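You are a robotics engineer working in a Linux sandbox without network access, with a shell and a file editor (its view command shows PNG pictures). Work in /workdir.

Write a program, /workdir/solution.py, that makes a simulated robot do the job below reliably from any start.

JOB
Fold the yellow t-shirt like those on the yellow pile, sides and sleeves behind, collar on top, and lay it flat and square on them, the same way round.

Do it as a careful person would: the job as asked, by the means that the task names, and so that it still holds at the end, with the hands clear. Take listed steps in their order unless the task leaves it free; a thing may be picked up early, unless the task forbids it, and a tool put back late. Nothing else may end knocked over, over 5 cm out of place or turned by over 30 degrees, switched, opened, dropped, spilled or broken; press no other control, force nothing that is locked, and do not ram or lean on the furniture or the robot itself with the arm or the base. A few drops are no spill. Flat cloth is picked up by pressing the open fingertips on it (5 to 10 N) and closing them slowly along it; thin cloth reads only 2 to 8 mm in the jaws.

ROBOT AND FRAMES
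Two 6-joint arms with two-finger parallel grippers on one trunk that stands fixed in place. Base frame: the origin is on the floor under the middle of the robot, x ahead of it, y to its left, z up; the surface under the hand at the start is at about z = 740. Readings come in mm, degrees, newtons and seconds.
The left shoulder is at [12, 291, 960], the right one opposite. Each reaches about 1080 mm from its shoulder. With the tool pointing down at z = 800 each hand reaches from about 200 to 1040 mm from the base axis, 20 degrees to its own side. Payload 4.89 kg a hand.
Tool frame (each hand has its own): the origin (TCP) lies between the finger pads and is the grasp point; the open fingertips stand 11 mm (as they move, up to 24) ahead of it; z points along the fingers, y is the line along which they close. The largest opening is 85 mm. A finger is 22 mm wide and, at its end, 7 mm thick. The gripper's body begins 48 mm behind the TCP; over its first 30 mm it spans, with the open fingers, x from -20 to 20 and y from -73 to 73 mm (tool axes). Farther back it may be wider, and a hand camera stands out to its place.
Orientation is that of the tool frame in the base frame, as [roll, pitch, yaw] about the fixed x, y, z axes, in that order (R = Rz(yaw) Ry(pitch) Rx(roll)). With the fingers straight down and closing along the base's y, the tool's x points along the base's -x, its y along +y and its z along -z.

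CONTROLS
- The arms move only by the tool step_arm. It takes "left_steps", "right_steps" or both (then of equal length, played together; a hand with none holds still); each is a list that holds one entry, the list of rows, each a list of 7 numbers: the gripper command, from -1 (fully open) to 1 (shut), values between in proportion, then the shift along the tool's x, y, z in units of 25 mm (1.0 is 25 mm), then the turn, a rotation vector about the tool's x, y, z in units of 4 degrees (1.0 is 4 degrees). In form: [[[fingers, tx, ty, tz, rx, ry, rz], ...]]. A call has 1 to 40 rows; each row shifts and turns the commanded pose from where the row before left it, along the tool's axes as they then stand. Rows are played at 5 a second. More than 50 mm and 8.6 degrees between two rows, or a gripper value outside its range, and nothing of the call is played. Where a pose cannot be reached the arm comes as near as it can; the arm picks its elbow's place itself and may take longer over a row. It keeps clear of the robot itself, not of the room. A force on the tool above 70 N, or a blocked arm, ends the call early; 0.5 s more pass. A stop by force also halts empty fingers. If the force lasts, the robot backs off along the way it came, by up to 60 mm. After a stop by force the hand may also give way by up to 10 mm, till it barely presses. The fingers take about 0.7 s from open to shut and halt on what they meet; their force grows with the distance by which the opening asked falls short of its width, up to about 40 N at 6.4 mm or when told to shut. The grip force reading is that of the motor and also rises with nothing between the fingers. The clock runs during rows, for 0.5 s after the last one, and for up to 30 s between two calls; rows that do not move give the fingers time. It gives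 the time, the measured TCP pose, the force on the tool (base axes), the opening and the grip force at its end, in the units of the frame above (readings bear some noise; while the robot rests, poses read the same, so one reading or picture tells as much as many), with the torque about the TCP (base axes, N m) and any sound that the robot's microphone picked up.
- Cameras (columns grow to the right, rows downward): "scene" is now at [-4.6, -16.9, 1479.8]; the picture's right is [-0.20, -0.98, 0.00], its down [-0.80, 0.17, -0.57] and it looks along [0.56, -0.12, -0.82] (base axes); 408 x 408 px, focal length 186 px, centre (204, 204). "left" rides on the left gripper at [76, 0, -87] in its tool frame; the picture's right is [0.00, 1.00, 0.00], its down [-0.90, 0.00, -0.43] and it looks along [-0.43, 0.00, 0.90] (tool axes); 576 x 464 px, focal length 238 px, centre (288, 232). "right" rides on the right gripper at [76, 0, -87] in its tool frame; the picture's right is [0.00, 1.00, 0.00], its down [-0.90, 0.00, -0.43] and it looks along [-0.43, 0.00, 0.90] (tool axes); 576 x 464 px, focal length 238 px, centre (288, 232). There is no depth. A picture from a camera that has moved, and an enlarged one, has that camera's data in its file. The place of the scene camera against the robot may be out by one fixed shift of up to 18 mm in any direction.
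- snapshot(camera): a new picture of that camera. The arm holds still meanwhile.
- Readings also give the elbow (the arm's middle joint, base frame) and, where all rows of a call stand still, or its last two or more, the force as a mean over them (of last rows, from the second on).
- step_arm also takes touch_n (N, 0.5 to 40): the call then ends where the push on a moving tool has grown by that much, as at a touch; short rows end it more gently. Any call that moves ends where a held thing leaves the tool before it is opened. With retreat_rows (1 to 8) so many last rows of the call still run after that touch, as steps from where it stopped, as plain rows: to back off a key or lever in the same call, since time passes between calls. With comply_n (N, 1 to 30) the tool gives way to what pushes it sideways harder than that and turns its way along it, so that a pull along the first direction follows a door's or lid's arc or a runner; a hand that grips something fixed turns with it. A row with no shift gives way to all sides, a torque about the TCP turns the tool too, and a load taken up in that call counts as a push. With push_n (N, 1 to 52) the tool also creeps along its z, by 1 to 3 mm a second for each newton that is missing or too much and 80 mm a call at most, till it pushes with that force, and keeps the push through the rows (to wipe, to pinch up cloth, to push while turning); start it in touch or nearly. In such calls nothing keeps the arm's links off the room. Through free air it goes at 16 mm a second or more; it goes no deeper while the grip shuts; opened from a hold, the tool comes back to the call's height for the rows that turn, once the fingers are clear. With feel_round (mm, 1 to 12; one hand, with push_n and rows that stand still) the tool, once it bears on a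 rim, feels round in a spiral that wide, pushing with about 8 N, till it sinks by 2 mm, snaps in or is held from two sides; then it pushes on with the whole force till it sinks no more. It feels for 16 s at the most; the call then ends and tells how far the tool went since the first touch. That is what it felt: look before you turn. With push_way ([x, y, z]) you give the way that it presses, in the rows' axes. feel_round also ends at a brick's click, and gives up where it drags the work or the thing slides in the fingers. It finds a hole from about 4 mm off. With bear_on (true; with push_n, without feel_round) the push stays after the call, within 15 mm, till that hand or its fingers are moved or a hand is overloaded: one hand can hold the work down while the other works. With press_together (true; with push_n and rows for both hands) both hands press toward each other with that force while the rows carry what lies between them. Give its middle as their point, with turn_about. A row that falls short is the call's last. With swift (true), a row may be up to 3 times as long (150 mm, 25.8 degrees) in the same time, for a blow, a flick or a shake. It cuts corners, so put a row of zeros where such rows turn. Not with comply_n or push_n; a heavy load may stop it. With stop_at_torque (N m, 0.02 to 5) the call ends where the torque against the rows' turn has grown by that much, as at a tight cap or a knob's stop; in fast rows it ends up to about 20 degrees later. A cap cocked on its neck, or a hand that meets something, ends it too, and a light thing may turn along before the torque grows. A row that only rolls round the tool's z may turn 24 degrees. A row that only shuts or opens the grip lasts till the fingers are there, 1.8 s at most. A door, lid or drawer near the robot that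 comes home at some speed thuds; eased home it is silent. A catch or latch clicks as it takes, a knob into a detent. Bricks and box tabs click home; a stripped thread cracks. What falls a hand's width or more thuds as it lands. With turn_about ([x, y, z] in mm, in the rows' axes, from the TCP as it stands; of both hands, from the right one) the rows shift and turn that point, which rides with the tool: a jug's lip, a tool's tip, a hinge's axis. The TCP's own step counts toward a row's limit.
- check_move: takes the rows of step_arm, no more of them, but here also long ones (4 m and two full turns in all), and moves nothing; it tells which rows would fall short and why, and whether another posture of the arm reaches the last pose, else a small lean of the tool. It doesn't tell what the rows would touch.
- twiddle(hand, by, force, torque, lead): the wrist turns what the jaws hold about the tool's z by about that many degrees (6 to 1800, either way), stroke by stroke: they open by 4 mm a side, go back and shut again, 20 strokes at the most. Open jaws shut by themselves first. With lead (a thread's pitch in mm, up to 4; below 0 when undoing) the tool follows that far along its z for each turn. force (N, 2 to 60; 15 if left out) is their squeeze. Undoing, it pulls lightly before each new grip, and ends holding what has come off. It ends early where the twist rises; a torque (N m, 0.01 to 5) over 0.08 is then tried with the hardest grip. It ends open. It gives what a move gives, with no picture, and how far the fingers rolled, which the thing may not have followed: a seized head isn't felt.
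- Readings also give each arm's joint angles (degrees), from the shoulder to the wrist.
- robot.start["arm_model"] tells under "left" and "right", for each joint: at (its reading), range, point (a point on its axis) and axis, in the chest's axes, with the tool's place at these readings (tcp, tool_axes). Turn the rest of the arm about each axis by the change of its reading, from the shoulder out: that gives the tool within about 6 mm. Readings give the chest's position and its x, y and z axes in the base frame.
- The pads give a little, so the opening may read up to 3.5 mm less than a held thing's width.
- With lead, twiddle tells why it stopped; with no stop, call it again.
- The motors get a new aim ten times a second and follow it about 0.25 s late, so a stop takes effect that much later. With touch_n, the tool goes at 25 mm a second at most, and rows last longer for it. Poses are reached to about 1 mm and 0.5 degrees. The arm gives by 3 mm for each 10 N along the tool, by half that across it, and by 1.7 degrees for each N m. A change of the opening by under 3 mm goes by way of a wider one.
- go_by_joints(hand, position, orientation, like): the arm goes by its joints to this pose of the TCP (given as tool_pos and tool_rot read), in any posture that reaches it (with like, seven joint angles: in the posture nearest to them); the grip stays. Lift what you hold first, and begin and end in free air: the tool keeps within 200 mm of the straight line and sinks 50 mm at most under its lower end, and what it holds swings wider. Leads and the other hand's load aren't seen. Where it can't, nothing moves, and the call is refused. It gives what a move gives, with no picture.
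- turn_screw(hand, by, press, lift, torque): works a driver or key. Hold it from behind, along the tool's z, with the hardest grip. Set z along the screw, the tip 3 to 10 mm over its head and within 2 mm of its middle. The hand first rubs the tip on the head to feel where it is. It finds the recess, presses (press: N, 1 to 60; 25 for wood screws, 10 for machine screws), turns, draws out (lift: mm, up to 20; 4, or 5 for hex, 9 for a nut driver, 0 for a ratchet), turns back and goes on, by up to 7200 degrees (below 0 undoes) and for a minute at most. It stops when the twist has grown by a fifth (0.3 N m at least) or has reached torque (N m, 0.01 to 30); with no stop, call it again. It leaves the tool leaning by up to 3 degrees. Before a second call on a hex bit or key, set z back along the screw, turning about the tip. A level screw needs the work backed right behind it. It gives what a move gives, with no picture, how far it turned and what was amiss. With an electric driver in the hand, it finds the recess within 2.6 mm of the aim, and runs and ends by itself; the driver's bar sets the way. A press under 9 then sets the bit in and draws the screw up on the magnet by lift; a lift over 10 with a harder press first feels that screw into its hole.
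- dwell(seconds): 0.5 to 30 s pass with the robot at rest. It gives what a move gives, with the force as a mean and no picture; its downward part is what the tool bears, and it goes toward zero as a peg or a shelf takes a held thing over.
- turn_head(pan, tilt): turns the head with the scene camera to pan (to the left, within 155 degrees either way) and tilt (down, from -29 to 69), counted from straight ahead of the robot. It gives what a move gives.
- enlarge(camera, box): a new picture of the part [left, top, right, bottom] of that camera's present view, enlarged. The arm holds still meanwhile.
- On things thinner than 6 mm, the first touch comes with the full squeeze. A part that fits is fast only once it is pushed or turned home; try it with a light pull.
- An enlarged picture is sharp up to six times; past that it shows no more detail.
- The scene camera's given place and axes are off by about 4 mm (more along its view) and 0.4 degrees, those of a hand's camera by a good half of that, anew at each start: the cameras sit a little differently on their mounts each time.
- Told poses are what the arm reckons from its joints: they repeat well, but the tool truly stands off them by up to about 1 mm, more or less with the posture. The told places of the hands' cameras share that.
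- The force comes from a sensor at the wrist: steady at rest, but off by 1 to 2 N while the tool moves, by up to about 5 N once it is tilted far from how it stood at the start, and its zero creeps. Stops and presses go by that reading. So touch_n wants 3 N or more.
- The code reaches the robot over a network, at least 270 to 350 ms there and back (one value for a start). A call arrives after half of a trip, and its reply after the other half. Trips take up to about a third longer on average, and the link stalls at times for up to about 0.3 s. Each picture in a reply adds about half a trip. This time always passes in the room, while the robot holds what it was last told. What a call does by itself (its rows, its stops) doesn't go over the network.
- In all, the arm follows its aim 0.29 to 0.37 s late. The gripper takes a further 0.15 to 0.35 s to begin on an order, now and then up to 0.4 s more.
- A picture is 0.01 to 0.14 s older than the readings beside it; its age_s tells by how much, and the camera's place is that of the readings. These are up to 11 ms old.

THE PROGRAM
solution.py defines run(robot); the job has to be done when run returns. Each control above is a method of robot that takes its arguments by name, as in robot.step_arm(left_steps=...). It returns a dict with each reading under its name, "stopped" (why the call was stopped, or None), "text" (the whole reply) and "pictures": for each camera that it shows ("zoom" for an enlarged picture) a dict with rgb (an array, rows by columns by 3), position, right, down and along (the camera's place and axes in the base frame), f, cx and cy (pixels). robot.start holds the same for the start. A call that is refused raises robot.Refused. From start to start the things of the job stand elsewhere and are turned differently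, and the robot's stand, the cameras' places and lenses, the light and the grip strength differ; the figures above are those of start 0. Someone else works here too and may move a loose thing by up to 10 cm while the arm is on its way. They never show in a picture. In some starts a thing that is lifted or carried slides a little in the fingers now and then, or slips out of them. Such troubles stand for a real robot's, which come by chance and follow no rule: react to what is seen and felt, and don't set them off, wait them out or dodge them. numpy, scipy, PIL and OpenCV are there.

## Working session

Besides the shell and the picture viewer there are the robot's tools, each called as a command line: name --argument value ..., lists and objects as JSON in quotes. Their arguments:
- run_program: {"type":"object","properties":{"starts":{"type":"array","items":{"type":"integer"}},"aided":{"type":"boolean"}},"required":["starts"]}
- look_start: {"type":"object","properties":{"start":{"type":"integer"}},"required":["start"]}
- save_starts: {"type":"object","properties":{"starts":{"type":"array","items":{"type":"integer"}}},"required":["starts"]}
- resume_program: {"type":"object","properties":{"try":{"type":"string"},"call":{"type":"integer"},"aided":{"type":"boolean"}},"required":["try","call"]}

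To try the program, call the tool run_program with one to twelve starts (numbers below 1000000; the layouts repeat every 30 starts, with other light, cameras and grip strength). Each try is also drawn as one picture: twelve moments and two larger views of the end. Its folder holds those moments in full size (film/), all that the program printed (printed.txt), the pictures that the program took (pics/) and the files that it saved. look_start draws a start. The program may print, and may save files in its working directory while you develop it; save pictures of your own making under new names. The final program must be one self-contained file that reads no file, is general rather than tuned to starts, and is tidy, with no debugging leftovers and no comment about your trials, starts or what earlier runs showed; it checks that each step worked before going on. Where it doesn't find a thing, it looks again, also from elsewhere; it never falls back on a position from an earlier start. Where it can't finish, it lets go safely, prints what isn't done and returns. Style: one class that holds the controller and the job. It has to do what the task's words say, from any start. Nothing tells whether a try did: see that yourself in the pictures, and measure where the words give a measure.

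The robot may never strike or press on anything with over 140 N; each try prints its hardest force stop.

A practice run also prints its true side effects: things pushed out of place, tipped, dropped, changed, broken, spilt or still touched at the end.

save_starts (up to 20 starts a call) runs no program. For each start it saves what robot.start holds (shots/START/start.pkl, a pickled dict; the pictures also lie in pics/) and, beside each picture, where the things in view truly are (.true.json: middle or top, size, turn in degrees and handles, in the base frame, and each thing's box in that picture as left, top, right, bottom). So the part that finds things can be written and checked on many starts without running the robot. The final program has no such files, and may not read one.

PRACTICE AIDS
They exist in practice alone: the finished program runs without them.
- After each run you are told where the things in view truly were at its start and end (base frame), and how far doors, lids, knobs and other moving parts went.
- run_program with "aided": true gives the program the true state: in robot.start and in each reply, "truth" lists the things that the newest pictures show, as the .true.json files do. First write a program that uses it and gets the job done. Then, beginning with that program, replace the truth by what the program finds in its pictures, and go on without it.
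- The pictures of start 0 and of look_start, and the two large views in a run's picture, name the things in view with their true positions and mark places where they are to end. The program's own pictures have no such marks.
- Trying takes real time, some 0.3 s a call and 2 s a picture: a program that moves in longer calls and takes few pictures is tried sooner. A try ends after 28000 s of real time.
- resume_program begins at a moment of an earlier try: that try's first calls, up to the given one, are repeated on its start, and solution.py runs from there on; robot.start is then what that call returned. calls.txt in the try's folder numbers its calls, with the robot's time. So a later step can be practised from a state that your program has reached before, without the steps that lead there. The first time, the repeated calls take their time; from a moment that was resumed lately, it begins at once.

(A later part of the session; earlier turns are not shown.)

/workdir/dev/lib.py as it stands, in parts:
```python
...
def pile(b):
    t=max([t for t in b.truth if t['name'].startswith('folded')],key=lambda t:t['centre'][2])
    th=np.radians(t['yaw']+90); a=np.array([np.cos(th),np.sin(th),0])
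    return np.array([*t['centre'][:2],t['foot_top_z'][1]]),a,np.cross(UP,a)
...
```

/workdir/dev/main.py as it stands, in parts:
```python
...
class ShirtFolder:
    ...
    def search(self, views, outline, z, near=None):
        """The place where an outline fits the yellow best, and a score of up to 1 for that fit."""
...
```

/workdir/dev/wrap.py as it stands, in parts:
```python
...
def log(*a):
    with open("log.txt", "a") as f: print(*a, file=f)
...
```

run_program --starts '[72,73,74,75,76,77,78,79,80,81,82,83]' --aided true

```text
start 72: the program ran to its end; ended at 144 s after 75 calls; force stops 0; side effects: none; picture: runs/020_start72/film.png
truly, at the start (base frame, mm): yellow t-shirt middle [502.0, -225.0, 742.0], its own corners (two of the hem, then the upper outer ends) [[261.0, -73.0, 742.0], [281.0, -406.0, 742.0], [632.0, -470.0, 743.0], [601.0, 33.0, 743.0]], the middle of its top edge [705.0, -213.0, 742.0], 100% lying open; folded yellow t-shirt middle [580.0, 234.0, 771.0], turned -78.0 degrees; folded yellow t-shirt middle [591.0, 246.0, 750.0], turned -80.0 degrees; leaflet middle [882.0, 120.0, 873.0], turned -90.0 degrees; leaflet middle [882.0, -330.0, 873.0], turned -90.0 degrees
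truly, at the end (base frame, mm): yellow t-shirt middle [568.0, 235.0, 794.0], its own corners (two of the hem, then the upper outer ends) [[654.0, 252.0, 789.0], [652.0, 230.0, 798.0], [599.0, 301.0, 799.0], [645.0, 218.0, 799.0]], the middle of its top edge [674.0, 257.0, 784.0], 27% lying open; folded yellow t-shirt middle [580.0, 234.0, 771.0], turned -78.0 degrees; folded yellow t-shirt middle [591.0, 246.0, 750.0], turned -80.0 degrees; leaflet middle [882.0, 120.0, 873.0], turned -90.0 degrees; grounds cup middle [657.0, 428.0, 774.0], turned -90.0 degrees; coffee flask middle [570.0, 428.0, 776.0], turned -90.0 degrees; water tank middle [743.0, 428.0, 787.0], turned -90.0 degrees; leaflet middle [882.0, -330.0, 873.0], turned -90.0 degrees; drip needle middle [480.0, 477.0, 792.0], turned 90.0 degrees; mesh filter middle [647.0, 515.0, 770.0], turned 90.0 degrees; cork funnel middle [560.0, 515.0, 748.0], turned 90.0 degrees; drip needle middle [480.0, 533.0, 792.0], turned 90.0 degrees; tank lid middle [733.0, 515.0, 748.0], turned 90.0 degrees
Done: the folded shirt lies flat and square on the pile.

start 73: the program ran to its end; ended at 156 s after 75 calls; force stops 0; side effects: none; picture: runs/020_start73/film.png
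truly, at the start (base frame, mm): yellow t-shirt middle [490.0, -221.0, 742.0], its own corners (two of the hem, then the upper outer ends) [[302.0, -7.0, 742.0], [227.0, -331.0, 742.0], [545.0, -493.0, 743.0], [659.0, -1.0, 743.0]], the middle of its top edge [688.0, -267.0, 742.0], 100% lying open; folded yellow t-shirt middle [630.0, 224.0, 771.0], turned -87.0 degrees; folded yellow t-shirt middle [641.0, 230.0, 750.0], turned -89.0 degrees; leaflet middle [882.0, 120.0, 873.0], turned -90.0 degrees
truly, at the end (base frame, mm): yellow t-shirt middle [620.0, 225.0, 796.0], its own corners (two of the hem, then the upper outer ends) [[663.0, 230.0, 783.0], [695.0, 208.0, 787.0], [658.0, 281.0, 794.0], [668.0, 210.0, 795.0]], the middle of its top edge [739.0, 218.0, 783.0], 27% lying open; folded yellow t-shirt middle [630.0, 224.0, 771.0], turned -87.0 degrees; folded yellow t-shirt middle [641.0, 230.0, 750.0], turned -89.0 degrees; leaflet middle [882.0, 120.0, 873.0], turned -90.0 degrees; water tank middle [743.0, 428.0, 787.0], turned -90.0 degrees; grounds cup middle [657.0, 428.0, 774.0], turned -90.0 degrees; leaflet middle [882.0, -330.0, 873.0], turned -90.0 degrees; coffee flask middle [570.0, 428.0, 776.0], turned -90.0 degrees; drip needle middle [480.0, 477.0, 792.0], turned 90.0 degrees; mesh filter middle [647.0, 515.0, 770.0], turned 90.0 degrees
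Done: the folded shirt lies flat and square on the pile.

start 74: the program ran to its end; ended at 144 s after 76 calls; force stops 0; side effects: none; picture: runs/020_start74/film.png
truly, at the start (base frame, mm): yellow t-shirt middle [451.0, -169.0, 742.0], its own corners (two of the hem, then the upper outer ends) [[224.0, 4.0, 742.0], [215.0, -329.0, 742.0], [559.0, -424.0, 743.0], [573.0, 80.0, 743.0]], the middle of its top edge [654.0, -175.0, 742.0], 100% lying open; leaflet middle [882.0, 120.0, 873.0], turned -90.0 degrees; folded yellow t-shirt middle [544.0, 245.0, 771.0], turned -95.0 degrees; folded yellow t-shirt middle [554.0, 244.0, 750.0], turned -98.0 degrees; grounds cup middle [657.0, 428.0, 774.0], turned -90.0 degrees; water tank middle [743.0, 428.0, 787.0], turned -90.0 degrees; coffee flask middle [570.0, 428.0, 776.0], turned -90.0 degrees
truly, at the end (base frame, mm): yellow t-shirt middle [539.0, 249.0, 793.0], its own corners (two of the hem, then the upper outer ends) [[637.0, 263.0, 786.0], [633.0, 213.0, 788.0], [573.0, 300.0, 795.0], [579.0, 201.0, 794.0]], the middle of its top edge [647.0, 241.0, 784.0], 26% lying open; folded yellow t-shirt middle [544.0, 245.0, 771.0], turned -95.0 degrees; folded yellow t-shirt middle [554.0, 244.0, 750.0], turned -98.0 degrees; coffee flask middle [570.0, 428.0, 776.0], turned -90.0 degrees; leaflet middle [882.0, 120.0, 873.0], turned -90.0 degrees; grounds cup middle [657.0, 428.0, 774.0], turned -90.0 degrees; water tank middle [743.0, 428.0, 787.0], turned -90.0 degrees; drip needle middle [480.0, 477.0, 792.0], turned 90.0 degrees; drip needle middle [480.0, 533.0, 792.0], turned 90.0 degrees; mesh filter middle [647.0, 515.0, 770.0], turned 90.0 degrees; cork funnel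 middle [560.0, 515.0, 748.0], turned 90.0 degrees
Done: the folded shirt lies flat and square on the pile.

start 75: the program ran to its end; ended at 140 s after 75 calls; force stops 0; side effects: none; picture: runs/020_start75/film.png
truly, at the start (base frame, mm): yellow t-shirt middle [512.0, -214.0, 742.0], its own corners (two of the hem, then the upper outer ends) [[303.0, -20.0, 742.0], [262.0, -350.0, 742.0], [595.0, -478.0, 743.0], [657.0, 23.0, 743.0]], the middle of its top edge [713.0, -239.0, 742.0], 100% lying open; folded yellow t-shirt middle [573.0, 238.0, 771.0], turned -117.0 degrees; folded yellow t-shirt middle [582.0, 242.0, 750.0], turned -119.0 degrees; leaflet middle [882.0, 120.0, 873.0], turned -90.0 degrees
truly, at the end (base frame, mm): yellow t-shirt middle [560.0, 249.0, 796.0], its own corners (two of the hem, then the upper outer ends) [[625.0, 219.0, 785.0], [607.0, 214.0, 789.0], [623.0, 280.0, 795.0], [582.0, 184.0, 799.0]], the middle of its top edge [664.0, 193.0, 783.0], 28% lying open; folded yellow t-shirt middle [573.0, 238.0, 771.0], turned -117.0 degrees; folded yellow t-shirt middle [582.0, 242.0, 750.0], turned -119.0 degrees; leaflet middle [882.0, 120.0, 873.0], turned -90.0 degrees; coffee flask middle [570.0, 428.0, 776.0], turned -90.0 degrees; grounds cup middle [657.0, 428.0, 774.0], turned -90.0 degrees; water tank middle [743.0, 428.0, 787.0], turned -90.0 degrees; drip needle middle [480.0, 477.0, 792.0], turned 90.0 degrees; drip needle middle [480.0, 533.0, 792.0], turned 90.0 degrees
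Done: the folded shirt lies flat and square on the pile.

start 76: the program ran to its end; ended at 143 s after 75 calls; force stops 0; side effects: none; picture: runs/020_start76/film.png
truly, at the start (base frame, mm): yellow t-shirt middle [463.0, -179.0, 742.0], its own corners (two of the hem, then the upper outer ends) [[213.0, -43.0, 742.0], [254.0, -373.0, 742.0], [608.0, -415.0, 743.0], [546.0, 86.0, 743.0]], the middle of its top edge [664.0, -154.0, 742.0], 100% lying open; folded yellow t-shirt middle [493.0, 219.0, 771.0], turned -95.0 degrees; leaflet middle [882.0, 120.0, 873.0], turned -90.0 degrees; folded yellow t-shirt middle [503.0, 217.0, 750.0], turned -97.0 degrees; grounds cup middle [657.0, 428.0, 774.0], turned -90.0 degrees; coffee flask middle [570.0, 428.0, 776.0], turned -90.0 degrees; water tank middle [743.0, 428.0, 787.0], turned -90.0 degrees
truly, at the end (base frame, mm): yellow t-shirt middle [487.0, 220.0, 797.0], its own corners (two of the hem, then the upper outer ends) [[543.0, 224.0, 783.0], [564.0, 193.0, 794.0], [524.0, 255.0, 800.0], [545.0, 212.0, 799.0]], the middle of its top edge [602.0, 198.0, 783.0], 26% lying open; folded yellow t-shirt middle [492.0, 219.0, 771.0], turned -95.0 degrees; folded yellow t-shirt middle [502.0, 217.0, 750.0], turned -98.0 degrees; coffee flask middle [570.0, 428.0, 776.0], turned -90.0 degrees; drip needle middle [480.0, 477.0, 792.0], turned 90.0 degrees; grounds cup middle [657.0, 428.0, 774.0], turned -90.0 degrees; leaflet middle [882.0, 120.0, 873.0], turned -90.0 degrees; water tank middle [743.0, 428.0, 787.0], turned -90.0 degrees; drip needle middle [480.0, 533.0, 792.0], turned 90.0 degrees
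Done: the folded shirt lies flat and square on the pile.

start 77: the program ran to its end; ended at 141 s after 75 calls; force stops 0; side effects: none; picture: runs/020_start77/film.png
truly, at the start (base frame, mm): yellow t-shirt middle [494.0, -220.0, 742.0], its own corners (two of the hem, then the upper outer ends) [[244.0, -84.0, 742.0], [285.0, -414.0, 742.0], [639.0, -456.0, 743.0], [576.0, 44.0, 742.0]], the middle of its top edge [695.0, -195.0, 742.0], 100% lying open; leaflet middle [882.0, 120.0, 873.0], turned -90.0 degrees; folded yellow t-shirt middle [576.0, 243.0, 771.0], turned -87.0 degrees; folded yellow t-shirt middle [587.0, 249.0, 750.0], turned -89.0 degrees; grounds cup middle [657.0, 428.0, 774.0], turned -90.0 degrees; water tank middle [743.0, 428.0, 787.0], turned -90.0 degrees
truly, at the end (base frame, mm): yellow t-shirt middle [574.0, 246.0, 794.0], its own corners (two of the hem, then the upper outer ends) [[648.0, 260.0, 785.0], [644.0, 236.0, 791.0], [605.0, 302.0, 797.0], [629.0, 208.0, 798.0]], the middle of its top edge [693.0, 244.0, 781.0], 28% lying open; folded yellow t-shirt middle [576.0, 243.0, 771.0], turned -87.0 degrees; folded yellow t-shirt middle [587.0, 249.0, 750.0], turned -89.0 degrees; leaflet middle [882.0, 120.0, 873.0], turned -90.0 degrees; grounds cup middle [657.0, 428.0, 774.0], turned -90.0 degrees; coffee flask middle [570.0, 428.0, 776.0], turned -90.0 degrees; water tank middle [743.0, 428.0, 787.0], turned -90.0 degrees; drip needle middle [480.0, 477.0, 792.0], turned 90.0 degrees; mesh filter middle [647.0, 515.0, 770.0], turned 90.0 degrees; leaflet middle [882.0, -330.0, 873.0], turned -90.0 degrees; cork funnel middle [560.0, 515.0, 748.0], turned 90.0 degrees; drip needle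 middle [480.0, 533.0, 792.0], turned 90.0 degrees; tank lid middle [733.0, 515.0, 748.0], turned 90.0 degrees
Done: the folded shirt lies flat and square on the pile.

start 78: the program ran to its end; ended at 147 s after 75 calls; force stops 0; side effects: none; picture: runs/020_start78/film.png
truly, at the start (base frame, mm): yellow t-shirt middle [564.0, -216.0, 742.0], its own corners (two of the hem, then the upper outer ends) [[328.0, -57.0, 742.0], [338.0, -389.0, 742.0], [687.0, -464.0, 743.0], [671.0, 40.0, 743.0]], the middle of its top edge [767.0, -209.0, 742.0], 100% lying open; folded yellow t-shirt middle [656.0, 228.0, 771.0], turned -114.0 degrees; folded yellow t-shirt middle [665.0, 232.0, 750.0], turned -116.0 degrees; leaflet middle [932.0, 120.0, 873.0], turned -90.0 degrees; coffee flask middle [620.0, 428.0, 776.0], turned -90.0 degrees; grounds cup middle [707.0, 428.0, 774.0], turned -90.0 degrees
truly, at the end (base frame, mm): yellow t-shirt middle [641.0, 236.0, 796.0], its own corners (two of the hem, then the upper outer ends) [[717.0, 212.0, 789.0], [708.0, 201.0, 791.0], [692.0, 250.0, 795.0], [659.0, 172.0, 798.0]], the middle of its top edge [749.0, 186.0, 783.0], 27% lying open; folded yellow t-shirt middle [656.0, 228.0, 771.0], turned -114.0 degrees; folded yellow t-shirt middle [665.0, 232.0, 750.0], turned -116.0 degrees; leaflet middle [932.0, 120.0, 873.0], turned -90.0 degrees; coffee flask middle [620.0, 428.0, 776.0], turned -90.0 degrees; grounds cup middle [707.0, 428.0, 774.0], turned -90.0 degrees; water tank middle [793.0, 428.0, 787.0], turned -90.0 degrees; drip needle middle [530.0, 477.0, 792.0], turned 90.0 degrees
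Done: the folded shirt lies flat and square on the pile.

start 79: the program ran to its end; ended at 139 s after 75 calls; force stops 0; side effects: none; picture: runs/020_start79/film.png
truly, at the start (base frame, mm): yellow t-shirt middle [486.0, -189.0, 742.0], its own corners (two of the hem, then the upper outer ends) [[235.0, -54.0, 742.0], [278.0, -384.0, 742.0], [633.0, -424.0, 743.0], [567.0, 76.0, 743.0]], the middle of its top edge [687.0, -162.0, 742.0], 100% lying open; folded yellow t-shirt middle [493.0, 228.0, 771.0], turned -93.0 degrees; folded yellow t-shirt middle [503.0, 228.0, 750.0], turned -96.0 degrees; leaflet middle [882.0, 120.0, 873.0], turned -90.0 degrees
truly, at the end (base frame, mm): yellow t-shirt middle [487.0, 232.0, 795.0], its own corners (two of the hem, then the upper outer ends) [[566.0, 245.0, 784.0], [580.0, 204.0, 793.0], [549.0, 275.0, 801.0], [534.0, 233.0, 798.0]], the middle of its top edge [600.0, 219.0, 783.0], 26% lying open; folded yellow t-shirt middle [493.0, 228.0, 771.0], turned -93.0 degrees; folded yellow t-shirt middle [503.0, 228.0, 750.0], turned -96.0 degrees; coffee flask middle [570.0, 428.0, 776.0], turned -90.0 degrees; drip needle middle [480.0, 477.0, 792.0], turned 90.0 degrees; grounds cup middle [657.0, 428.0, 774.0], turned -90.0 degrees; leaflet middle [882.0, 120.0, 873.0], turned -90.0 degrees; water tank middle [743.0, 428.0, 787.0], turned -90.0 degrees; drip needle middle [480.0, 533.0, 792.0], turned 90.0 degrees; cork funnel middle [560.0, 515.0, 748.0], turned 90.0 degrees
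Done: the folded shirt lies flat and square on the pile.

start 80: the program ran to its end; ended at 158 s after 78 calls; force stops 0; side effects: none; picture: runs/020_start80/film.png
truly, at the start (base frame, mm): yellow t-shirt middle [467.0, -198.0, 742.0], its own corners (two of the hem, then the upper outer ends) [[239.0, -27.0, 742.0], [232.0, -360.0, 742.0], [577.0, -453.0, 743.0], [587.0, 52.0, 743.0]], the middle of its top edge [670.0, -202.0, 742.0], 100% lying open; leaflet middle [882.0, 120.0, 873.0], turned -90.0 degrees; folded yellow t-shirt middle [553.0, 229.0, 771.0], turned -88.0 degrees; folded yellow t-shirt middle [563.0, 233.0, 750.0], turned -91.0 degrees
truly, at the end (base frame, mm): yellow t-shirt middle [551.0, 232.0, 795.0], its own corners (two of the hem, then the upper outer ends) [[606.0, 241.0, 783.0], [637.0, 206.0, 785.0], [579.0, 273.0, 796.0], [590.0, 223.0, 789.0]], the middle of its top edge [671.0, 229.0, 781.0], 27% lying open; folded yellow t-shirt middle [553.0, 229.0, 771.0], turned -88.0 degrees; folded yellow t-shirt middle [563.0, 233.0, 750.0], turned -91.0 degrees; leaflet middle [882.0, 120.0, 873.0], turned -90.0 degrees; coffee flask middle [570.0, 428.0, 776.0], turned -90.0 degrees; grounds cup middle [657.0, 428.0, 774.0], turned -90.0 degrees; water tank middle [743.0, 428.0, 787.0], turned -90.0 degrees; drip needle middle [480.0, 477.0, 792.0], turned 90.0 degrees; mesh filter middle [647.0, 515.0, 770.0], turned 90.0 degrees; drip needle middle [480.0, 533.0, 792.0], turned 90.0 degrees
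Done: the folded shirt lies flat and square on the pile.

start 81: the program ran to its end; ended at 141 s after 75 calls; force stops 0; side effects: none; picture: runs/020_start81/film.png
truly, at the start (base frame, mm): yellow t-shirt middle [558.0, -188.0, 742.0], its own corners (two of the hem, then the upper outer ends) [[352.0, 9.0, 742.0], [306.0, -321.0, 742.0], [637.0, -453.0, 743.0], [706.0, 47.0, 743.0]], the middle of its top edge [759.0, -215.0, 742.0], 100% lying open; folded yellow t-shirt middle [657.0, 260.0, 771.0], turned -94.0 degrees; folded yellow t-shirt middle [667.0, 259.0, 750.0], turned -97.0 degrees
truly, at the end (base frame, mm): yellow t-shirt middle [648.0, 260.0, 796.0], its own corners (two of the hem, then the upper outer ends) [[708.0, 254.0, 783.0], [723.0, 227.0, 790.0], [686.0, 299.0, 796.0], [686.0, 221.0, 795.0]], the middle of its top edge [770.0, 248.0, 782.0], 26% lying open; folded yellow t-shirt middle [657.0, 260.0, 771.0], turned -94.0 degrees; folded yellow t-shirt middle [667.0, 259.0, 750.0], turned -97.0 degrees; leaflet middle [932.0, 120.0, 873.0], turned -90.0 degrees; grounds cup middle [707.0, 428.0, 774.0], turned -90.0 degrees; water tank middle [793.0, 428.0, 787.0], turned -90.0 degrees; coffee flask middle [620.0, 428.0, 776.0], turned -90.0 degrees; drip needle middle [530.0, 477.0, 792.0], turned 90.0 degrees; mesh filter middle [697.0, 515.0, 770.0], turned 90.0 degrees; tank lid middle [783.0, 515.0, 748.0], turned 90.0 degrees; cork funnel middle [610.0, 515.0, 748.0], turned 90.0 degrees; drip needle middle [530.0, 533.0, 792.0], turned 90.0 degrees
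Done: the folded shirt lies flat and square on the pile.

start 82: the program ran to its end; ended at 181 s after 95 calls; force stops 0; side effects: none; picture: runs/020_start82/film.png
truly, at the start (base frame, mm): yellow t-shirt middle [545.0, -165.0, 742.0], its own corners (two of the hem, then the upper outer ends) [[313.0, 0.0, 742.0], [315.0, -332.0, 742.0], [661.0, -416.0, 743.0], [658.0, 88.0, 743.0]], the middle of its top edge [748.0, -164.0, 742.0], 100% lying open; folded yellow t-shirt middle [469.0, 213.0, 771.0], turned -76.0 degrees; folded yellow t-shirt middle [479.0, 225.0, 750.0], turned -79.0 degrees; leaflet middle [882.0, 120.0, 873.0], turned -90.0 degrees; coffee flask middle [570.0, 428.0, 776.0], turned -90.0 degrees; grounds cup middle [657.0, 428.0, 774.0], turned -90.0 degrees
truly, at the end (base frame, mm): yellow t-shirt middle [417.0, 202.0, 792.0], its own corners (two of the hem, then the upper outer ends) [[481.0, 236.0, 788.0], [498.0, 204.0, 792.0], [440.0, 243.0, 802.0], [464.0, 163.0, 792.0]], the middle of its top edge [521.0, 222.0, 783.0], 25% lying open; folded yellow t-shirt middle [469.0, 213.0, 771.0], turned -76.0 degrees; folded yellow t-shirt middle [479.0, 225.0, 750.0], turned -79.0 degrees; coffee flask middle [570.0, 428.0, 776.0], turned -90.0 degrees; drip needle middle [480.0, 477.0, 792.0], turned 90.0 degrees; grounds cup middle [657.0, 428.0, 774.0], turned -90.0 degrees; leaflet middle [882.0, 120.0, 873.0], turned -90.0 degrees; water tank middle [743.0, 428.0, 787.0], turned -90.0 degrees; drip needle middle [480.0, 533.0, 792.0], turned 90.0 degrees
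Not done: see it lie flat and square. Reason: the shirt's edges are not in line with the pile's.

start 83: the program ran to its end; ended at 73 s after 39 calls; force stops 0; side effects: none; picture: runs/020_start83/film.png
truly, at the start (base frame, mm): yellow t-shirt middle [499.0, -225.0, 742.0], its own corners (two of the hem, then the upper outer ends) [[295.0, -26.0, 742.0], [245.0, -355.0, 742.0], [575.0, -491.0, 742.0], [650.0, 8.0, 743.0]], the middle of its top edge [700.0, -255.0, 742.0], 100% lying open; folded yellow t-shirt middle [498.0, 251.0, 771.0], turned -66.0 degrees; folded yellow t-shirt middle [506.0, 258.0, 750.0], turned -68.0 degrees; leaflet middle [882.0, 120.0, 873.0], turned -90.0 degrees
truly, at the end (base frame, mm): yellow t-shirt middle [501.0, -96.0, 751.0], its own corners (two of the hem, then the upper outer ends) [[282.0, -58.0, 742.0], [271.0, -113.0, 741.0], [593.0, -224.0, 741.0], [600.0, -158.0, 748.0]], the middle of its top edge [697.0, -101.0, 752.0], 43% lying open; folded yellow t-shirt middle [498.0, 251.0, 771.0], turned -66.0 degrees; folded yellow t-shirt middle [506.0, 258.0, 750.0], turned -68.0 degrees; leaflet middle [882.0, 120.0, 873.0], turned -90.0 degrees; leaflet middle [882.0, -330.0, 873.0], turned -90.0 degrees
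Not done: fold the shirt, lay it on the pile, pat it flat, see it lie flat and square. Reason: the sides do not lie straight behind.
```

```bash
cd /workdir; for v in 0 1 2; do for f in $(grep -l "VARIANT $v" runs/020*/log.txt); do echo v$v ${f:14:2} $(grep -A1 -E "^(RELEASED|PATTED|END)" $f | grep -o "top .*" | sed 's/top //; s/\.0//') "| F" $(grep "n10 {'push" $f | grep -o "Fz-\?[0-9]*" | sed 's/Fz//') "| stops" $(grep -c "left the tool" $f); done; done; cd dev; python3 ends.py 020_start7 020_start80 020_start81 020_start82 | sed 's/020_start//'
```

```text
v0 72 40 33 32 33 31 31 31 | F 3 8 5 7 4 8 4 8 4 7 | stops 0
v0 75 41 41 41 39 38 38 38 | F 4 8 5 7 4 7 5 8 7 8 | stops 0
v0 78 36 36 36 36 36 36 36 | F 2 6 3 8 3 6 2 2 3 8 | stops 0
v0 81 42 42 42 42 40 39 39 | F 5 8 8 7 5 5 4 6 6 6 | stops 0
v1 73 41 40 40 40 38 38 38 | F 13 13 13 14 13 14 13 13 14 14 | stops 0
v1 76 42 42 42 42 39 39 39 | F 11 12 13 13 12 13 14 13 12 14 | stops 0
v1 79 42 42 41 42 38 37 37 | F 14 14 13 13 13 12 14 13 13 14 | stops 0
v1 82 42 41 41 37 36 36 36 | F 12 14 14 13 12 14 13 13 18 9 | stops 0
v2 74 38 38 38 36 34 31 31 | F 10 10 12 11 10 11 11 10 10 10 | stops 1
v2 77 39 38 37 35 34 33 33 | F 11 11 11 12 10 12 11 12 11 11 | stops 0
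v2 80 44 42 40 39 37 38 38 | F 9 9 7 8 9 11 10 9 10 11 | stops 3
v2 83 | F | stops 0
72 v 0 along -120 109 across: fold (93, -83) mid (105, -85) shoulder (104, -87) top 31.0
75 v 0 along -126 114 across: fold (101, -82) mid (104, -84) shoulder (106, -85) top 38.0
78 v 0 along -128 113 across: fold (89, -85) mid (93, -87) shoulder (95, -87) top 36.0
81 v 0 along -118 124 across: fold (84, -87) mid (86, -91) shoulder (85, -92) top 39.0
73 v 1 along -118 122 across: fold (96, -83) mid (97, -85) shoulder (100, -89) top 38.0
76 v 1 along -110 118 across: fold (90, -84) mid (86, -87) shoulder (84, -88) top 39.0
79 v 1 along -111 119 across: fold (95, -84) mid (97, -87) shoulder (98, -88) top 37.0
82 v 1 along -144 102 across: fold (95, -86) mid (94, -89) shoulder (88, -90) top 36.0
74 v 2 along -108 118 across: fold (89, -85) mid (95, -87) shoulder (96, -87) top 31.0
77 v 2 along -105 127 across: fold (96, -83) mid (102, -86) shoulder (102, -86) top 33.0
80 v 2 along -107 128 across: fold (95, -86) mid (94, -89) shoulder (98, -89) top 38.0
```

View /workdir/dev/m.png

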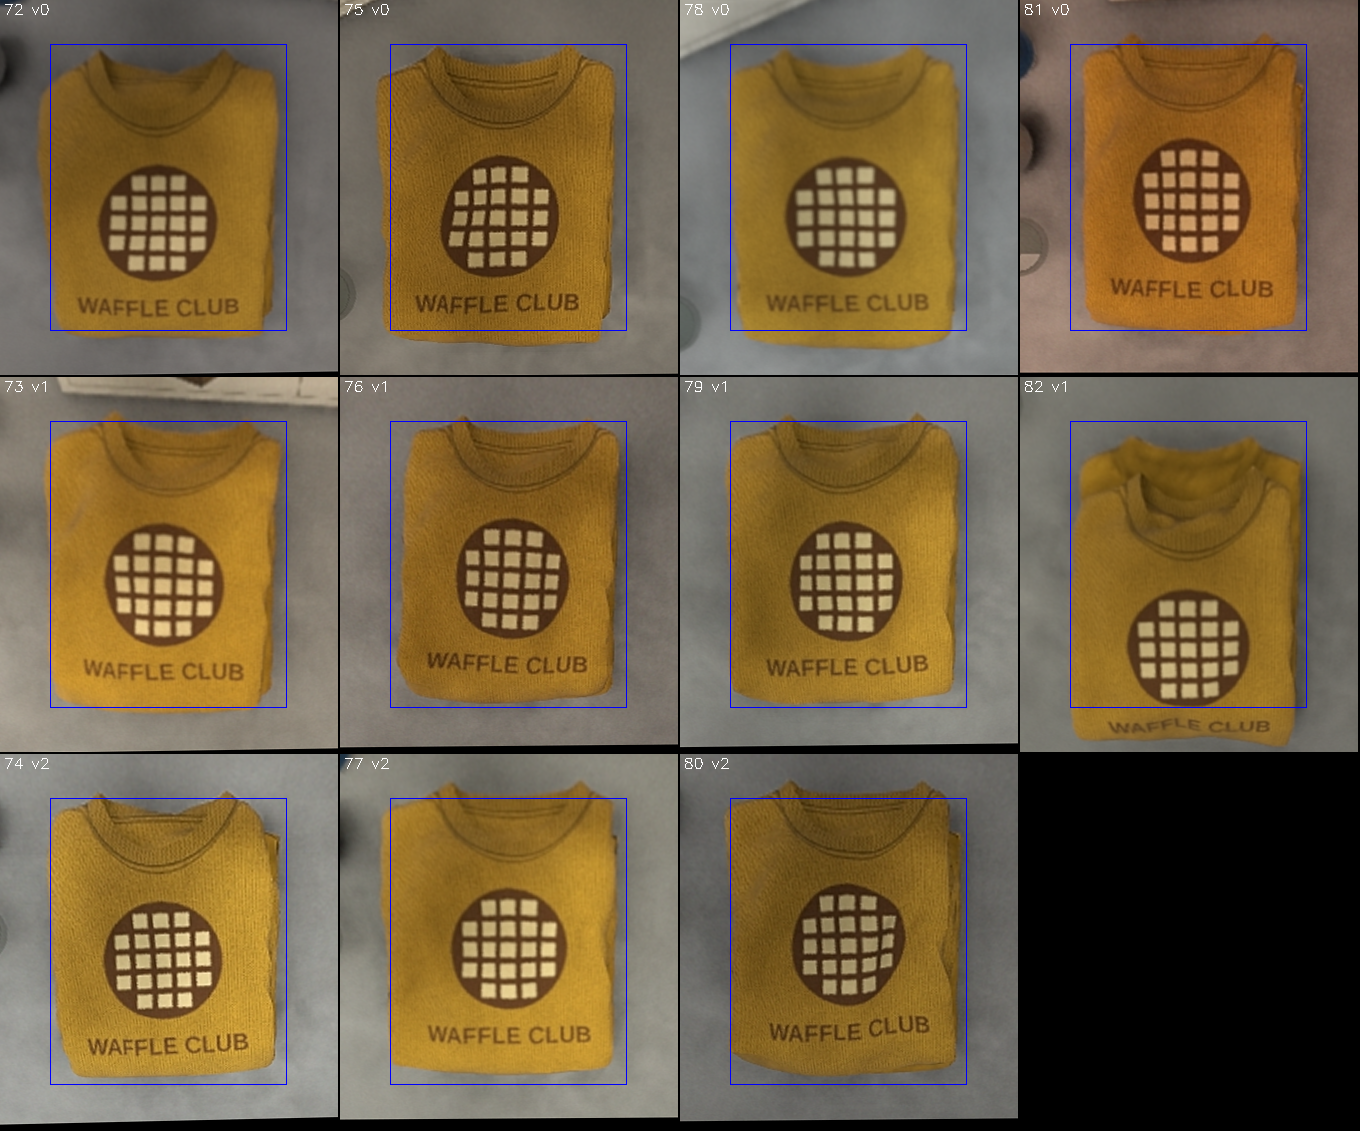

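```bash
cd /workdir/dev && cat > outl.py <<'EOF'
import sys,glob,re,ast,numpy as np
A=[]
for f in sorted(r for p in sys.argv[1:] for r in glob.glob(f'/workdir/runs/{p}*/log.txt')):
    t=open(f).read(); v=re.search(r'VARIANT (\S+)',t); row=[]
    for tag in ('RELEASED','END'):
        m=re.search(tag+r'[^\n]*\n(?:     TRUE pile[^\n]*\n)?     TRUE[^\n]*own (\[.*?\]\]) neck (\[.*?\]\]) outline (\[.*?\]\]) top (\S+)',t)
        if not m: break
        o=np.array(ast.literal_eval(m.group(3))); n=ast.literal_eval(m.group(2))[0]; w=np.array(ast.literal_eval(m.group(1)))
        row.append([o[:,0].min(),o[:,0].max(),o[:,1].max(),o[:,1].min(),n[0],n[1],w[:2,0].max(),float(m.group(4))])
    if len(row)==2:
        print(f.split('/')[-2].replace('_start',' '),v.group(1) if v else '',*[' '.join('%4d'%x for x in r)+' |' for r in row]); A.append(row)
print('near far left right neck neckx hem top'); print(np.round(np.median(A,axis=0)),np.round(np.std(A,axis=0)))
EOF
python3 outl.py 020_start7 020_start80 020_start81 019_start60 019_start62 019_start63 019_start69 019_start71
```

```text
019 60 0 -108   97   89  -92  102   -1   73   43 | -112   98   89  -90  103   -2   73   33 |
019 62 2  -95  109   84  -80  111   -4   55   46 |  -98  112   87  -80  115    0   56   37 |
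019 63 3  -98  105   89  -75  107    5   81   42 | -104  107   91  -76  106    5   83   35 |
019 69 9 -110   84   94  -94   83   -9   77   43 | -117   85   96  -94   92   -8   80   36 |
019 71 11 -105  104   92  -85  102   -5   68   39 | -109  105   94  -85  104   -5   72   32 |
020 72 0 -105   93  105  -86   98    3   75   40 | -113   96  105  -84   97    3   76   31 |
020 73 1 -103  101   87  -92  105  -13   63   41 | -106  101   88  -91  109  -12   64   38 |
020 74 2 -100   99   89  -81   97    2   82   38 | -106  107   91  -81  103    5   91   31 |
020 75 0 -113  101  102  -77   98    3   53   41 | -116   96  100  -86  102    1   55   38 |
020 76 1  -96  112   77  -81  105  -12   70   42 |  -99  107   79  -89  111  -11   74   39 |
020 77 2  -98  108   93  -85  114   -5   66   39 |  -98  112  100  -86  117   -5   73   33 |
020 78 0 -110  103   89  -83  101   -1   62   36 | -112  103   89  -81  102   -1   62   36 |
020 79 1 -100  106   86  -83  103   -5   87   42 | -102  102   94  -81  107   -3   88   37 |
020 80 2  -91  118   93  -80  116   -6   86   44 |  -95  131   95  -81  118   -4   83   38 |
020 81 0  -98  112   85  -81  110   -3   67   42 | -105  108   84  -83  114   -4   68   39 |
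near far left right neck neckx hem top
[[-100.  104.   89.  -83.  103.   -4.   70.   42.]
 [-106.  105.   91.  -84.  106.   -3.   73.   36.]] [[ 6.  8.  7.  5.  8.  5. 10.  2.]
 [ 7. 10.  6.  5.  7.  5. 10.  3.]]
```

```bash
cd /workdir && wc -l dev/main.py && sed -n 1,330p dev/main.py
```

```text
611 dev/main.py
"""Fold the yellow t-shirt like those on the pile and lay it on them.

The shirt stays face up. Each side is pinched along its fold line, lifted and
set down again so that the side and its sleeve come to lie behind. The strip is
then pinched across its middle, hangs double, and is laid on the pile ends first.

A "place" is (x, y, heading) on the table. The shirt's place is the middle of its
hem and the pile's is its centre; both head towards the collar. "along" is measured
that way and "across" to the left of it. A "side" is 1 (left) or -1 (right).
A "station" maps hands to (position, tool axes, opening). Lengths are in mm.
"""
import cv2
import numpy as np
from scipy.spatial.transform import Rotation

TABLE = 740.0
UP = np.array([0.0, 0.0, 1.0])
HANDS = {"left": 1, "right": -1}
FULL_OPENING = 85.0
CAMERA_IN_TOOL = np.array([76.0, 0.0, -87.0])
MAP_X, MAP_Y, MAP_CELL = (50.0, 950.0), (-800.0, 700.0), 5.0

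# The left half of the spread shirt as (along, across), from the hem to the neck.
HALF_SHIRT = [(-1, 0), (-1, 165), (263, 165), (247, 203), (335, 260), (397, 163),
              (433, 70), (447, 55), (436, 33), (432, 0)]
SHIRT_LENGTH = 432.0
USUAL_PILE = np.array([215.0, 185.0])

# Where along the shirt each hand pinches a side, and how far inside the pile's width
# the fold lies there: folded edges spread when the strip is doubled.
SIDE_PINCH = {"left": 20.0, "right": 405.0}
ALLOWANCE = {1: (11.0, 4.0), -1: (10.0, 9.0)}
SIDE_OPENING, STRIP_OPENING = 30.0, 70.0

# (across, outward lean) of the hands on the strip. Leaning further and moving apart
# keeps the hanging halves from flaring.
BITE, CARRY = (55.0, 8.0), (62.0, 20.0)

# Where the hands pat the folded shirt, as (along, across) on the pile.
PATS = ((-78, 74), (-78, 50), (-25, 76), (25, 78), (72, 78))
PAT_OPENING = 24.0


def axes(place):
    """The unit vectors along and across a place."""
    c, s = np.cos(place[2]), np.sin(place[2])
    return np.array([c, s, 0.0]), np.array([-s, c, 0.0])


def spot(place, along, across, z):
    """The base-frame point(s) with these coordinates on a place."""
    ahead, left = axes(place)
    return (np.array([place[0], place[1], z]) + np.asarray(along, float)[..., None] * ahead
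            + np.asarray(across, float)[..., None] * left)


def shifted(place, along, across, turn=0.0):
    return np.array([*spot(place, along, across, 0.0)[:2], place[2] + turn])


def distance(outline, place, other):
    """How far an outline's corners move at most from one place to another."""
    return np.linalg.norm(spot(place, *outline.T, 0.0) - spot(other, *outline.T, 0.0), axis=1).max()


def turned(axis, degrees):
    return Rotation.from_rotvec(axis * np.radians(degrees)).as_matrix()


def pointing_down(camera_side):
    """The tool's axes with the fingers down and the camera on the given side."""
    return np.column_stack([camera_side, np.cross(-UP, camera_side), -UP])


def tip_length(opening):
    """How far the fingertips stand ahead of the TCP."""
    return 11.0 + 13.0 * np.sqrt(1.0 - (opening / FULL_OPENING) ** 2)


def box_outline(size):
    return np.array([(-1, -1), (-1, 1), (1, 1), (1, -1)]) * size / 2


def probes(outline, spacing=8.0):
    """Points along an outline's edges, with their outward normals."""
    points, normals = [], []
    for start, end in zip(outline, np.roll(outline, -1, axis=0)):
        length = np.linalg.norm(end - start)
        way = (end - start) / length
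        for gone in np.arange(spacing, length - spacing, spacing):
            points.append(start + gone * way)
            normals.append((-way[1], way[0]))
    return np.array(points), np.array(normals)


class ShirtFolder:
    """Drives both arms through the job. A step that cannot be done raises RuntimeError."""

    def __init__(self, robot):
        self.robot = robot
        self.now = robot.start
        self.opening = dict.fromkeys(HANDS, FULL_OPENING)
        self.shirt = self.pile = None
        self.folded = set()         # the sides that lie behind
        self.untidy = set()         # folded sides on which cloth sticks out
        self.attempts = {1: 0, -1: 0}
        self.flaws = None           # the probes at which the shirt was last seen off its outline
        self.pile_size = USUAL_PILE
        self.pile_top = TABLE + 40.0
        self.pile_print = None

    # ---------------------------------------------------------------- moving

    def call(self, control, **arguments):
        reply = getattr(self.robot, control)(**arguments)
        if "left_tool_pos" in reply:
            self.now = reply
        return reply

    def pose(self, hand):
        turn = Rotation.from_euler("xyz", self.now[hand + "_tool_rot"], degrees=True)
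        return np.array(self.now[hand + "_tool_pos"], float), turn.as_matrix()

    def gap(self, hand):
        return self.now[hand + "_gripper_width"]

    def rows(self, stations, step=40.0, turn=8.0, hold=0):
        """Each hand's rows through stations, followed by `hold` rows that stand still."""
        rows = {hand: [] for hand in stations[0]}
        last = {hand: (*self.pose(hand), self.opening[hand]) for hand in rows}
        for station in stations:
            ways = {hand: (station[hand][0] - last[hand][0],
                           Rotation.from_matrix(last[hand][1].T @ station[hand][1]).as_rotvec()) for hand in rows}
            count = int(np.ceil(max(max(np.linalg.norm(way) / step, np.degrees(np.linalg.norm(spin)) / turn, 1)
                                    for way, spin in ways.values())))
            for hand, (way, spin) in ways.items():
                _, start, opening = last[hand]
                for i, width in enumerate(np.linspace(opening, station[hand][2], count + 1)[1:]):
                    tool = start @ Rotation.from_rotvec(spin * i / count).as_matrix()
                    row = (1 - 2 * width / FULL_OPENING, *(tool.T @ way / count / 25), *(np.degrees(spin) / count / 4))
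                    rows[hand].append([float(value) for value in row])
            last = station
        return {hand: own + [[own[-1][0]] + [0.0] * 6] * hold for hand, own in rows.items()}

    def play(self, rows, **options):
        """Plays rows; returns why they were stopped, or None."""
        for first in range(0, max(map(len, rows.values())), 40):
            part = {hand: own[first:first + 40] for hand, own in rows.items()}
            reply = self.call("step_arm", **{hand + "_steps": [own] for hand, own in part.items()}, **options)
            for hand, own in part.items():
                self.opening[hand] = (1 - own[-1][0]) * FULL_OPENING / 2
            if reply["stopped"]:
                return reply["stopped"]
        return None

    def move(self, *stations, step=40.0, hold=0):
        """Takes the hands through stations. Cloth coming off the fingers is no reason to stay there."""
        for _ in range(3):
            stopped = self.play(self.rows(stations, step, hold=hold))
            if not stopped:
                return
            if "left the tool" not in stopped:
                break
        raise RuntimeError("a move was " + stopped)

    def carry(self, *stations, step, hold=0):
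        """Takes the pinched cloth through stations; tells whether it got there in both hands."""
        stopped = self.play(self.rows(stations, step, hold=hold))
        if stopped and "left the tool" not in stopped:
            raise RuntimeError("a move with the shirt was " + stopped)
        return not stopped and min(map(self.gap, HANDS)) > 0.8

    def grip(self, opening, count=1, hold=0, hands=HANDS, **options):
        """Works the fingers in `count` rows while the hands keep their places."""
        rows = {}
        for hand in hands:
            widths = [*np.linspace(self.opening[hand], opening, count + 1)[1:], *[opening] * hold]
            rows[hand] = [[float(1 - 2 * width / FULL_OPENING)] + [0.0] * 6 for width in widths]
        self.play(rows, **options)

    def in_reach(self, station):
        rows = self.rows([station], step=150.0, turn=25.0)
        reply = self.call("check_move", **{hand + "_steps": [own] for hand, own in rows.items()})
        return "every row is in reach" in reply["text"]

    def press(self, points, tools, opening, force):
        """Sets the open fingertips on the given points and leans on them lightly."""
        def above(height):
            return {hand: (point - tools[hand][:, 2] * (tip_length(opening) + height), tools[hand], opening)
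                    for hand, point in points.items()}

        self.move(above(45), above(18))
        if any(np.linalg.norm(self.pose(hand)[0] - goal[0]) > 12 for hand, goal in above(18).items()):
            raise RuntimeError("the shirt lies out of reach")
        self.play(self.rows([above(-3)], step=5.0), touch_n=6)
        for _ in range(4):
            self.grip(opening, 4, hands=points, push_n=force)
            if all(abs(self.now[hand + "_force"][2]) > force / 3 for hand in points):
                return
        raise RuntimeError("the fingertips did not come to bear on the shirt")

    @staticmethod
    def side_by_side(place, along, across, lean, z, opening, tilt=0.0):
        """Both hands closing along a place, cameras outward; `tilt` lets the right one reach further."""
        ahead, left = axes(place)
        return {hand: (spot(place, along, across * side, z),
                       turned(left, -tilt * (side < 0)) @ turned(ahead, -lean * side) @ pointing_down(left * side),
                       opening) for hand, side in HANDS.items()}

    def let_go(self):
        """Sets down whatever the hands hold and lifts them clear."""
        def level(z):
            return {hand: (np.append(self.pose(hand)[0][:2], z), self.pose(hand)[1], self.opening[hand])
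                    for hand in HANDS}

        heights = [self.pose(hand)[0][2] for hand in HANDS]
        if any(self.opening[hand] < 1 and self.gap(hand) > 0.8 for hand in HANDS):
            self.play(self.rows([level(min(*heights, self.pile_top + 50))], step=15.0))
        self.grip(SIDE_OPENING, hold=1)
        self.play(self.rows([level(max(*heights, TABLE + 220))], step=25.0))

    # ---------------------------------------------------------------- seeing

    @staticmethod
    def view_of(camera, picture):
        """A picture with, for each pixel, how yellow it is (0 to 1; NaN where it is dark or the gripper may be)."""
        rgb = cv2.GaussianBlur(np.asarray(picture["rgb"], np.float32), (0, 0), 0.7)
        red, green, blue = rgb.transpose(2, 0, 1)
        cloth = np.clip(((red - blue) / (red + 5) - 0.28) / 0.28, 0, 1)
        cloth *= np.clip((green / (red + 1) - 0.45) / 0.1, 0, 1)
        cloth[rgb.max(axis=2) < 22] = np.nan
        if camera in HANDS:
            row, column = np.indices(cloth.shape)
            cloth[row > picture["cy"] + 6 + 0.6 * np.maximum(0, abs(column - picture["cx"]) - 125)] = np.nan
        return dict(picture, cloth=cloth, grey=rgb.mean(axis=2), weight=1.0 if camera in HANDS else 0.4)

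    def look(self, *cameras):
        return [self.view_of(camera, self.call("snapshot", camera=camera)["pictures"][camera]) for camera in cameras]

    @staticmethod
    def sample(view, points, layer="cloth"):
        """What a view shows at a grid of base-frame points."""
        rays = points - np.asarray(view["position"], float)
        depth = np.maximum(rays @ np.asarray(view["along"], float), 1.0)
        column = view["cx"] - 0.5 + view["f"] * (rays @ np.asarray(view["right"], float)) / depth
        row = view["cy"] - 0.5 + view["f"] * (rays @ np.asarray(view["down"], float)) / depth
        return cv2.remap(view[layer], np.clip(column, -9, 9999).astype(np.float32),
                         np.clip(row, -9, 9999).astype(np.float32), cv2.INTER_LINEAR,
                         borderMode=cv2.BORDER_CONSTANT, borderValue=np.nan)

    def evidence(self, views, points):
        """+1 where the views show cloth, -1 where they show none, 0 where they don't tell."""
        total, weight = 0.0, 0.0
        for view in views:
            cloth = self.sample(view, points)
            total = total + view["weight"] * np.nan_to_num(2 * cloth - 1)
            weight = weight + view["weight"] * np.isfinite(cloth)
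        return (total / np.maximum(weight, 1e-6)).astype(np.float32)

    def search(self, views, outline, z, near=None):
        """The place where an outline fits the yellow best, and a score of up to 1 for that fit."""
        x, y = np.meshgrid(np.arange(*MAP_X, MAP_CELL), np.arange(*MAP_Y, MAP_CELL), indexing="ij")
        middle = (outline.min(axis=0) + outline.max(axis=0)) / 2
        size = int(np.linalg.norm(outline - middle, axis=1).max() / MAP_CELL) + 8
        seen = np.pad(self.evidence(views, np.dstack([x, y, np.full_like(x, z)])), size)
        disc = cv2.getStructuringElement(cv2.MORPH_ELLIPSE, (13, 13))
        best_place, best_score = None, -np.inf
        for heading in np.radians(np.arange(-45, 46, 3)):
            corners = spot((0, 0, heading), *(outline - middle).T, 0.0)[:, 1::-1] / MAP_CELL + size
            inside = cv2.fillPoly(np.zeros((2 * size + 1,) * 2, np.uint8), [np.round(corners * 8).astype(np.int32)],
                                  1, shift=3).astype(np.float32)
            pattern = 2 * inside - cv2.dilate(inside, disc) - 0.75 * cv2.erode(inside, disc)
            score = cv2.matchTemplate(seen, pattern, cv2.TM_CCORR) / abs(pattern).sum()
            if near is not None:
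                expected = spot(near, *middle, z)
                score -= 2e-4 * np.hypot(x - expected[0], y - expected[1]) + 0.05 * abs(heading - near[2])
            cell = np.unravel_index(score.argmax(), score.shape)
            if score[cell] > best_score:
                best_place, best_score = shifted((x[cell], y[cell], heading), *-middle), score[cell]
        return best_place, best_score

    def edge_offsets(self, views, place, points, normals, z, reach):
        """For each view, how far out along its normal the cloth ends at each point (NaN if that is not seen)."""
        way = np.arange(-reach - 7, reach + 8.0)
        lines = points[:, None] + way[:, None] * normals[:, None]
        found = np.full((len(views), len(points)), np.nan)
        for offsets, view in zip(found, views):
            cloth = self.sample(view, spot(place, lines[..., 0], lines[..., 1], z))
            windows = np.lib.stride_tricks.sliding_window_view(cloth, 15, axis=1)
            drop = np.nan_to_num(windows[..., :7].mean(axis=2) - windows[..., 8:].mean(axis=2))
            at = drop.argmax(axis=1)
            clear = drop.max(axis=1) > 0.55
            offsets[clear] = (way[at] - 0.5 + windows[np.arange(len(points)), at].sum(axis=1))[clear]
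        return found

    def refine(self, views, outline, place, z, stretch=False, within=22):
        """Fits an outline to the cloth's edges; returns its place and its scales along and across."""
        scale = np.ones(2)
        for reach in (within, 14, 14):
            points, normals = probes(outline * scale)
            offsets = self.edge_offsets(views, place, points, normals, z, reach)
            seen = np.nonzero(np.isfinite(offsets))
            points, normals, misfit = points[seen[1]], normals[seen[1]], offsets[seen]
            lever = points[:, 0] * normals[:, 1] - points[:, 1] * normals[:, 0]
            terms = np.column_stack([normals, lever / 200, points * normals / 100 * stretch])
            weight = np.ones(len(misfit))
            for _ in range(6):
                change = np.linalg.solve(terms.T @ (terms * weight[:, None]) + 0.05 * np.eye(5),
                                         terms.T @ (weight * misfit))
                weight = 1 / (1 + ((misfit - terms @ change) / 3.0) ** 2)
            place = shifted(place, change[0], change[1], change[2] / 200)
            scale *= 1 + change[3:] / 100
        return place, scale

    def faults(self, views, outline, place, z, slack):
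        """At which probes of an outline cloth sticks out, and at which it falls short, by more than `slack`."""
        points, normals = probes(outline)
        lines = points + np.array([slack, -slack])[:, None, None] * normals
        outside, inside = self.evidence(views, spot(place, lines[..., 0], lines[..., 1], z))
        return np.array([outside > 0.5, inside < -0.5])

    def survey(self, views=None):
        """Finds shirt and pile roughly, if need be with the arms out of the way and the head turned."""
        tool = pointing_down(np.array([-1.0, 0.0, 0.0]))
        for pan, x in ((0, 400), (-20, 550), (20, 300), (None, None)):
            if views:
                shirt, shirt_score = self.search(views, self.outline(self.folded), TABLE + 3)
                pile, pile_score = self.search(views, box_outline(self.pile_size), self.pile_top - 15)
                if min(shirt_score, pile_score) > 0.5:
                    self.shirt, self.pile = shirt, pile
```

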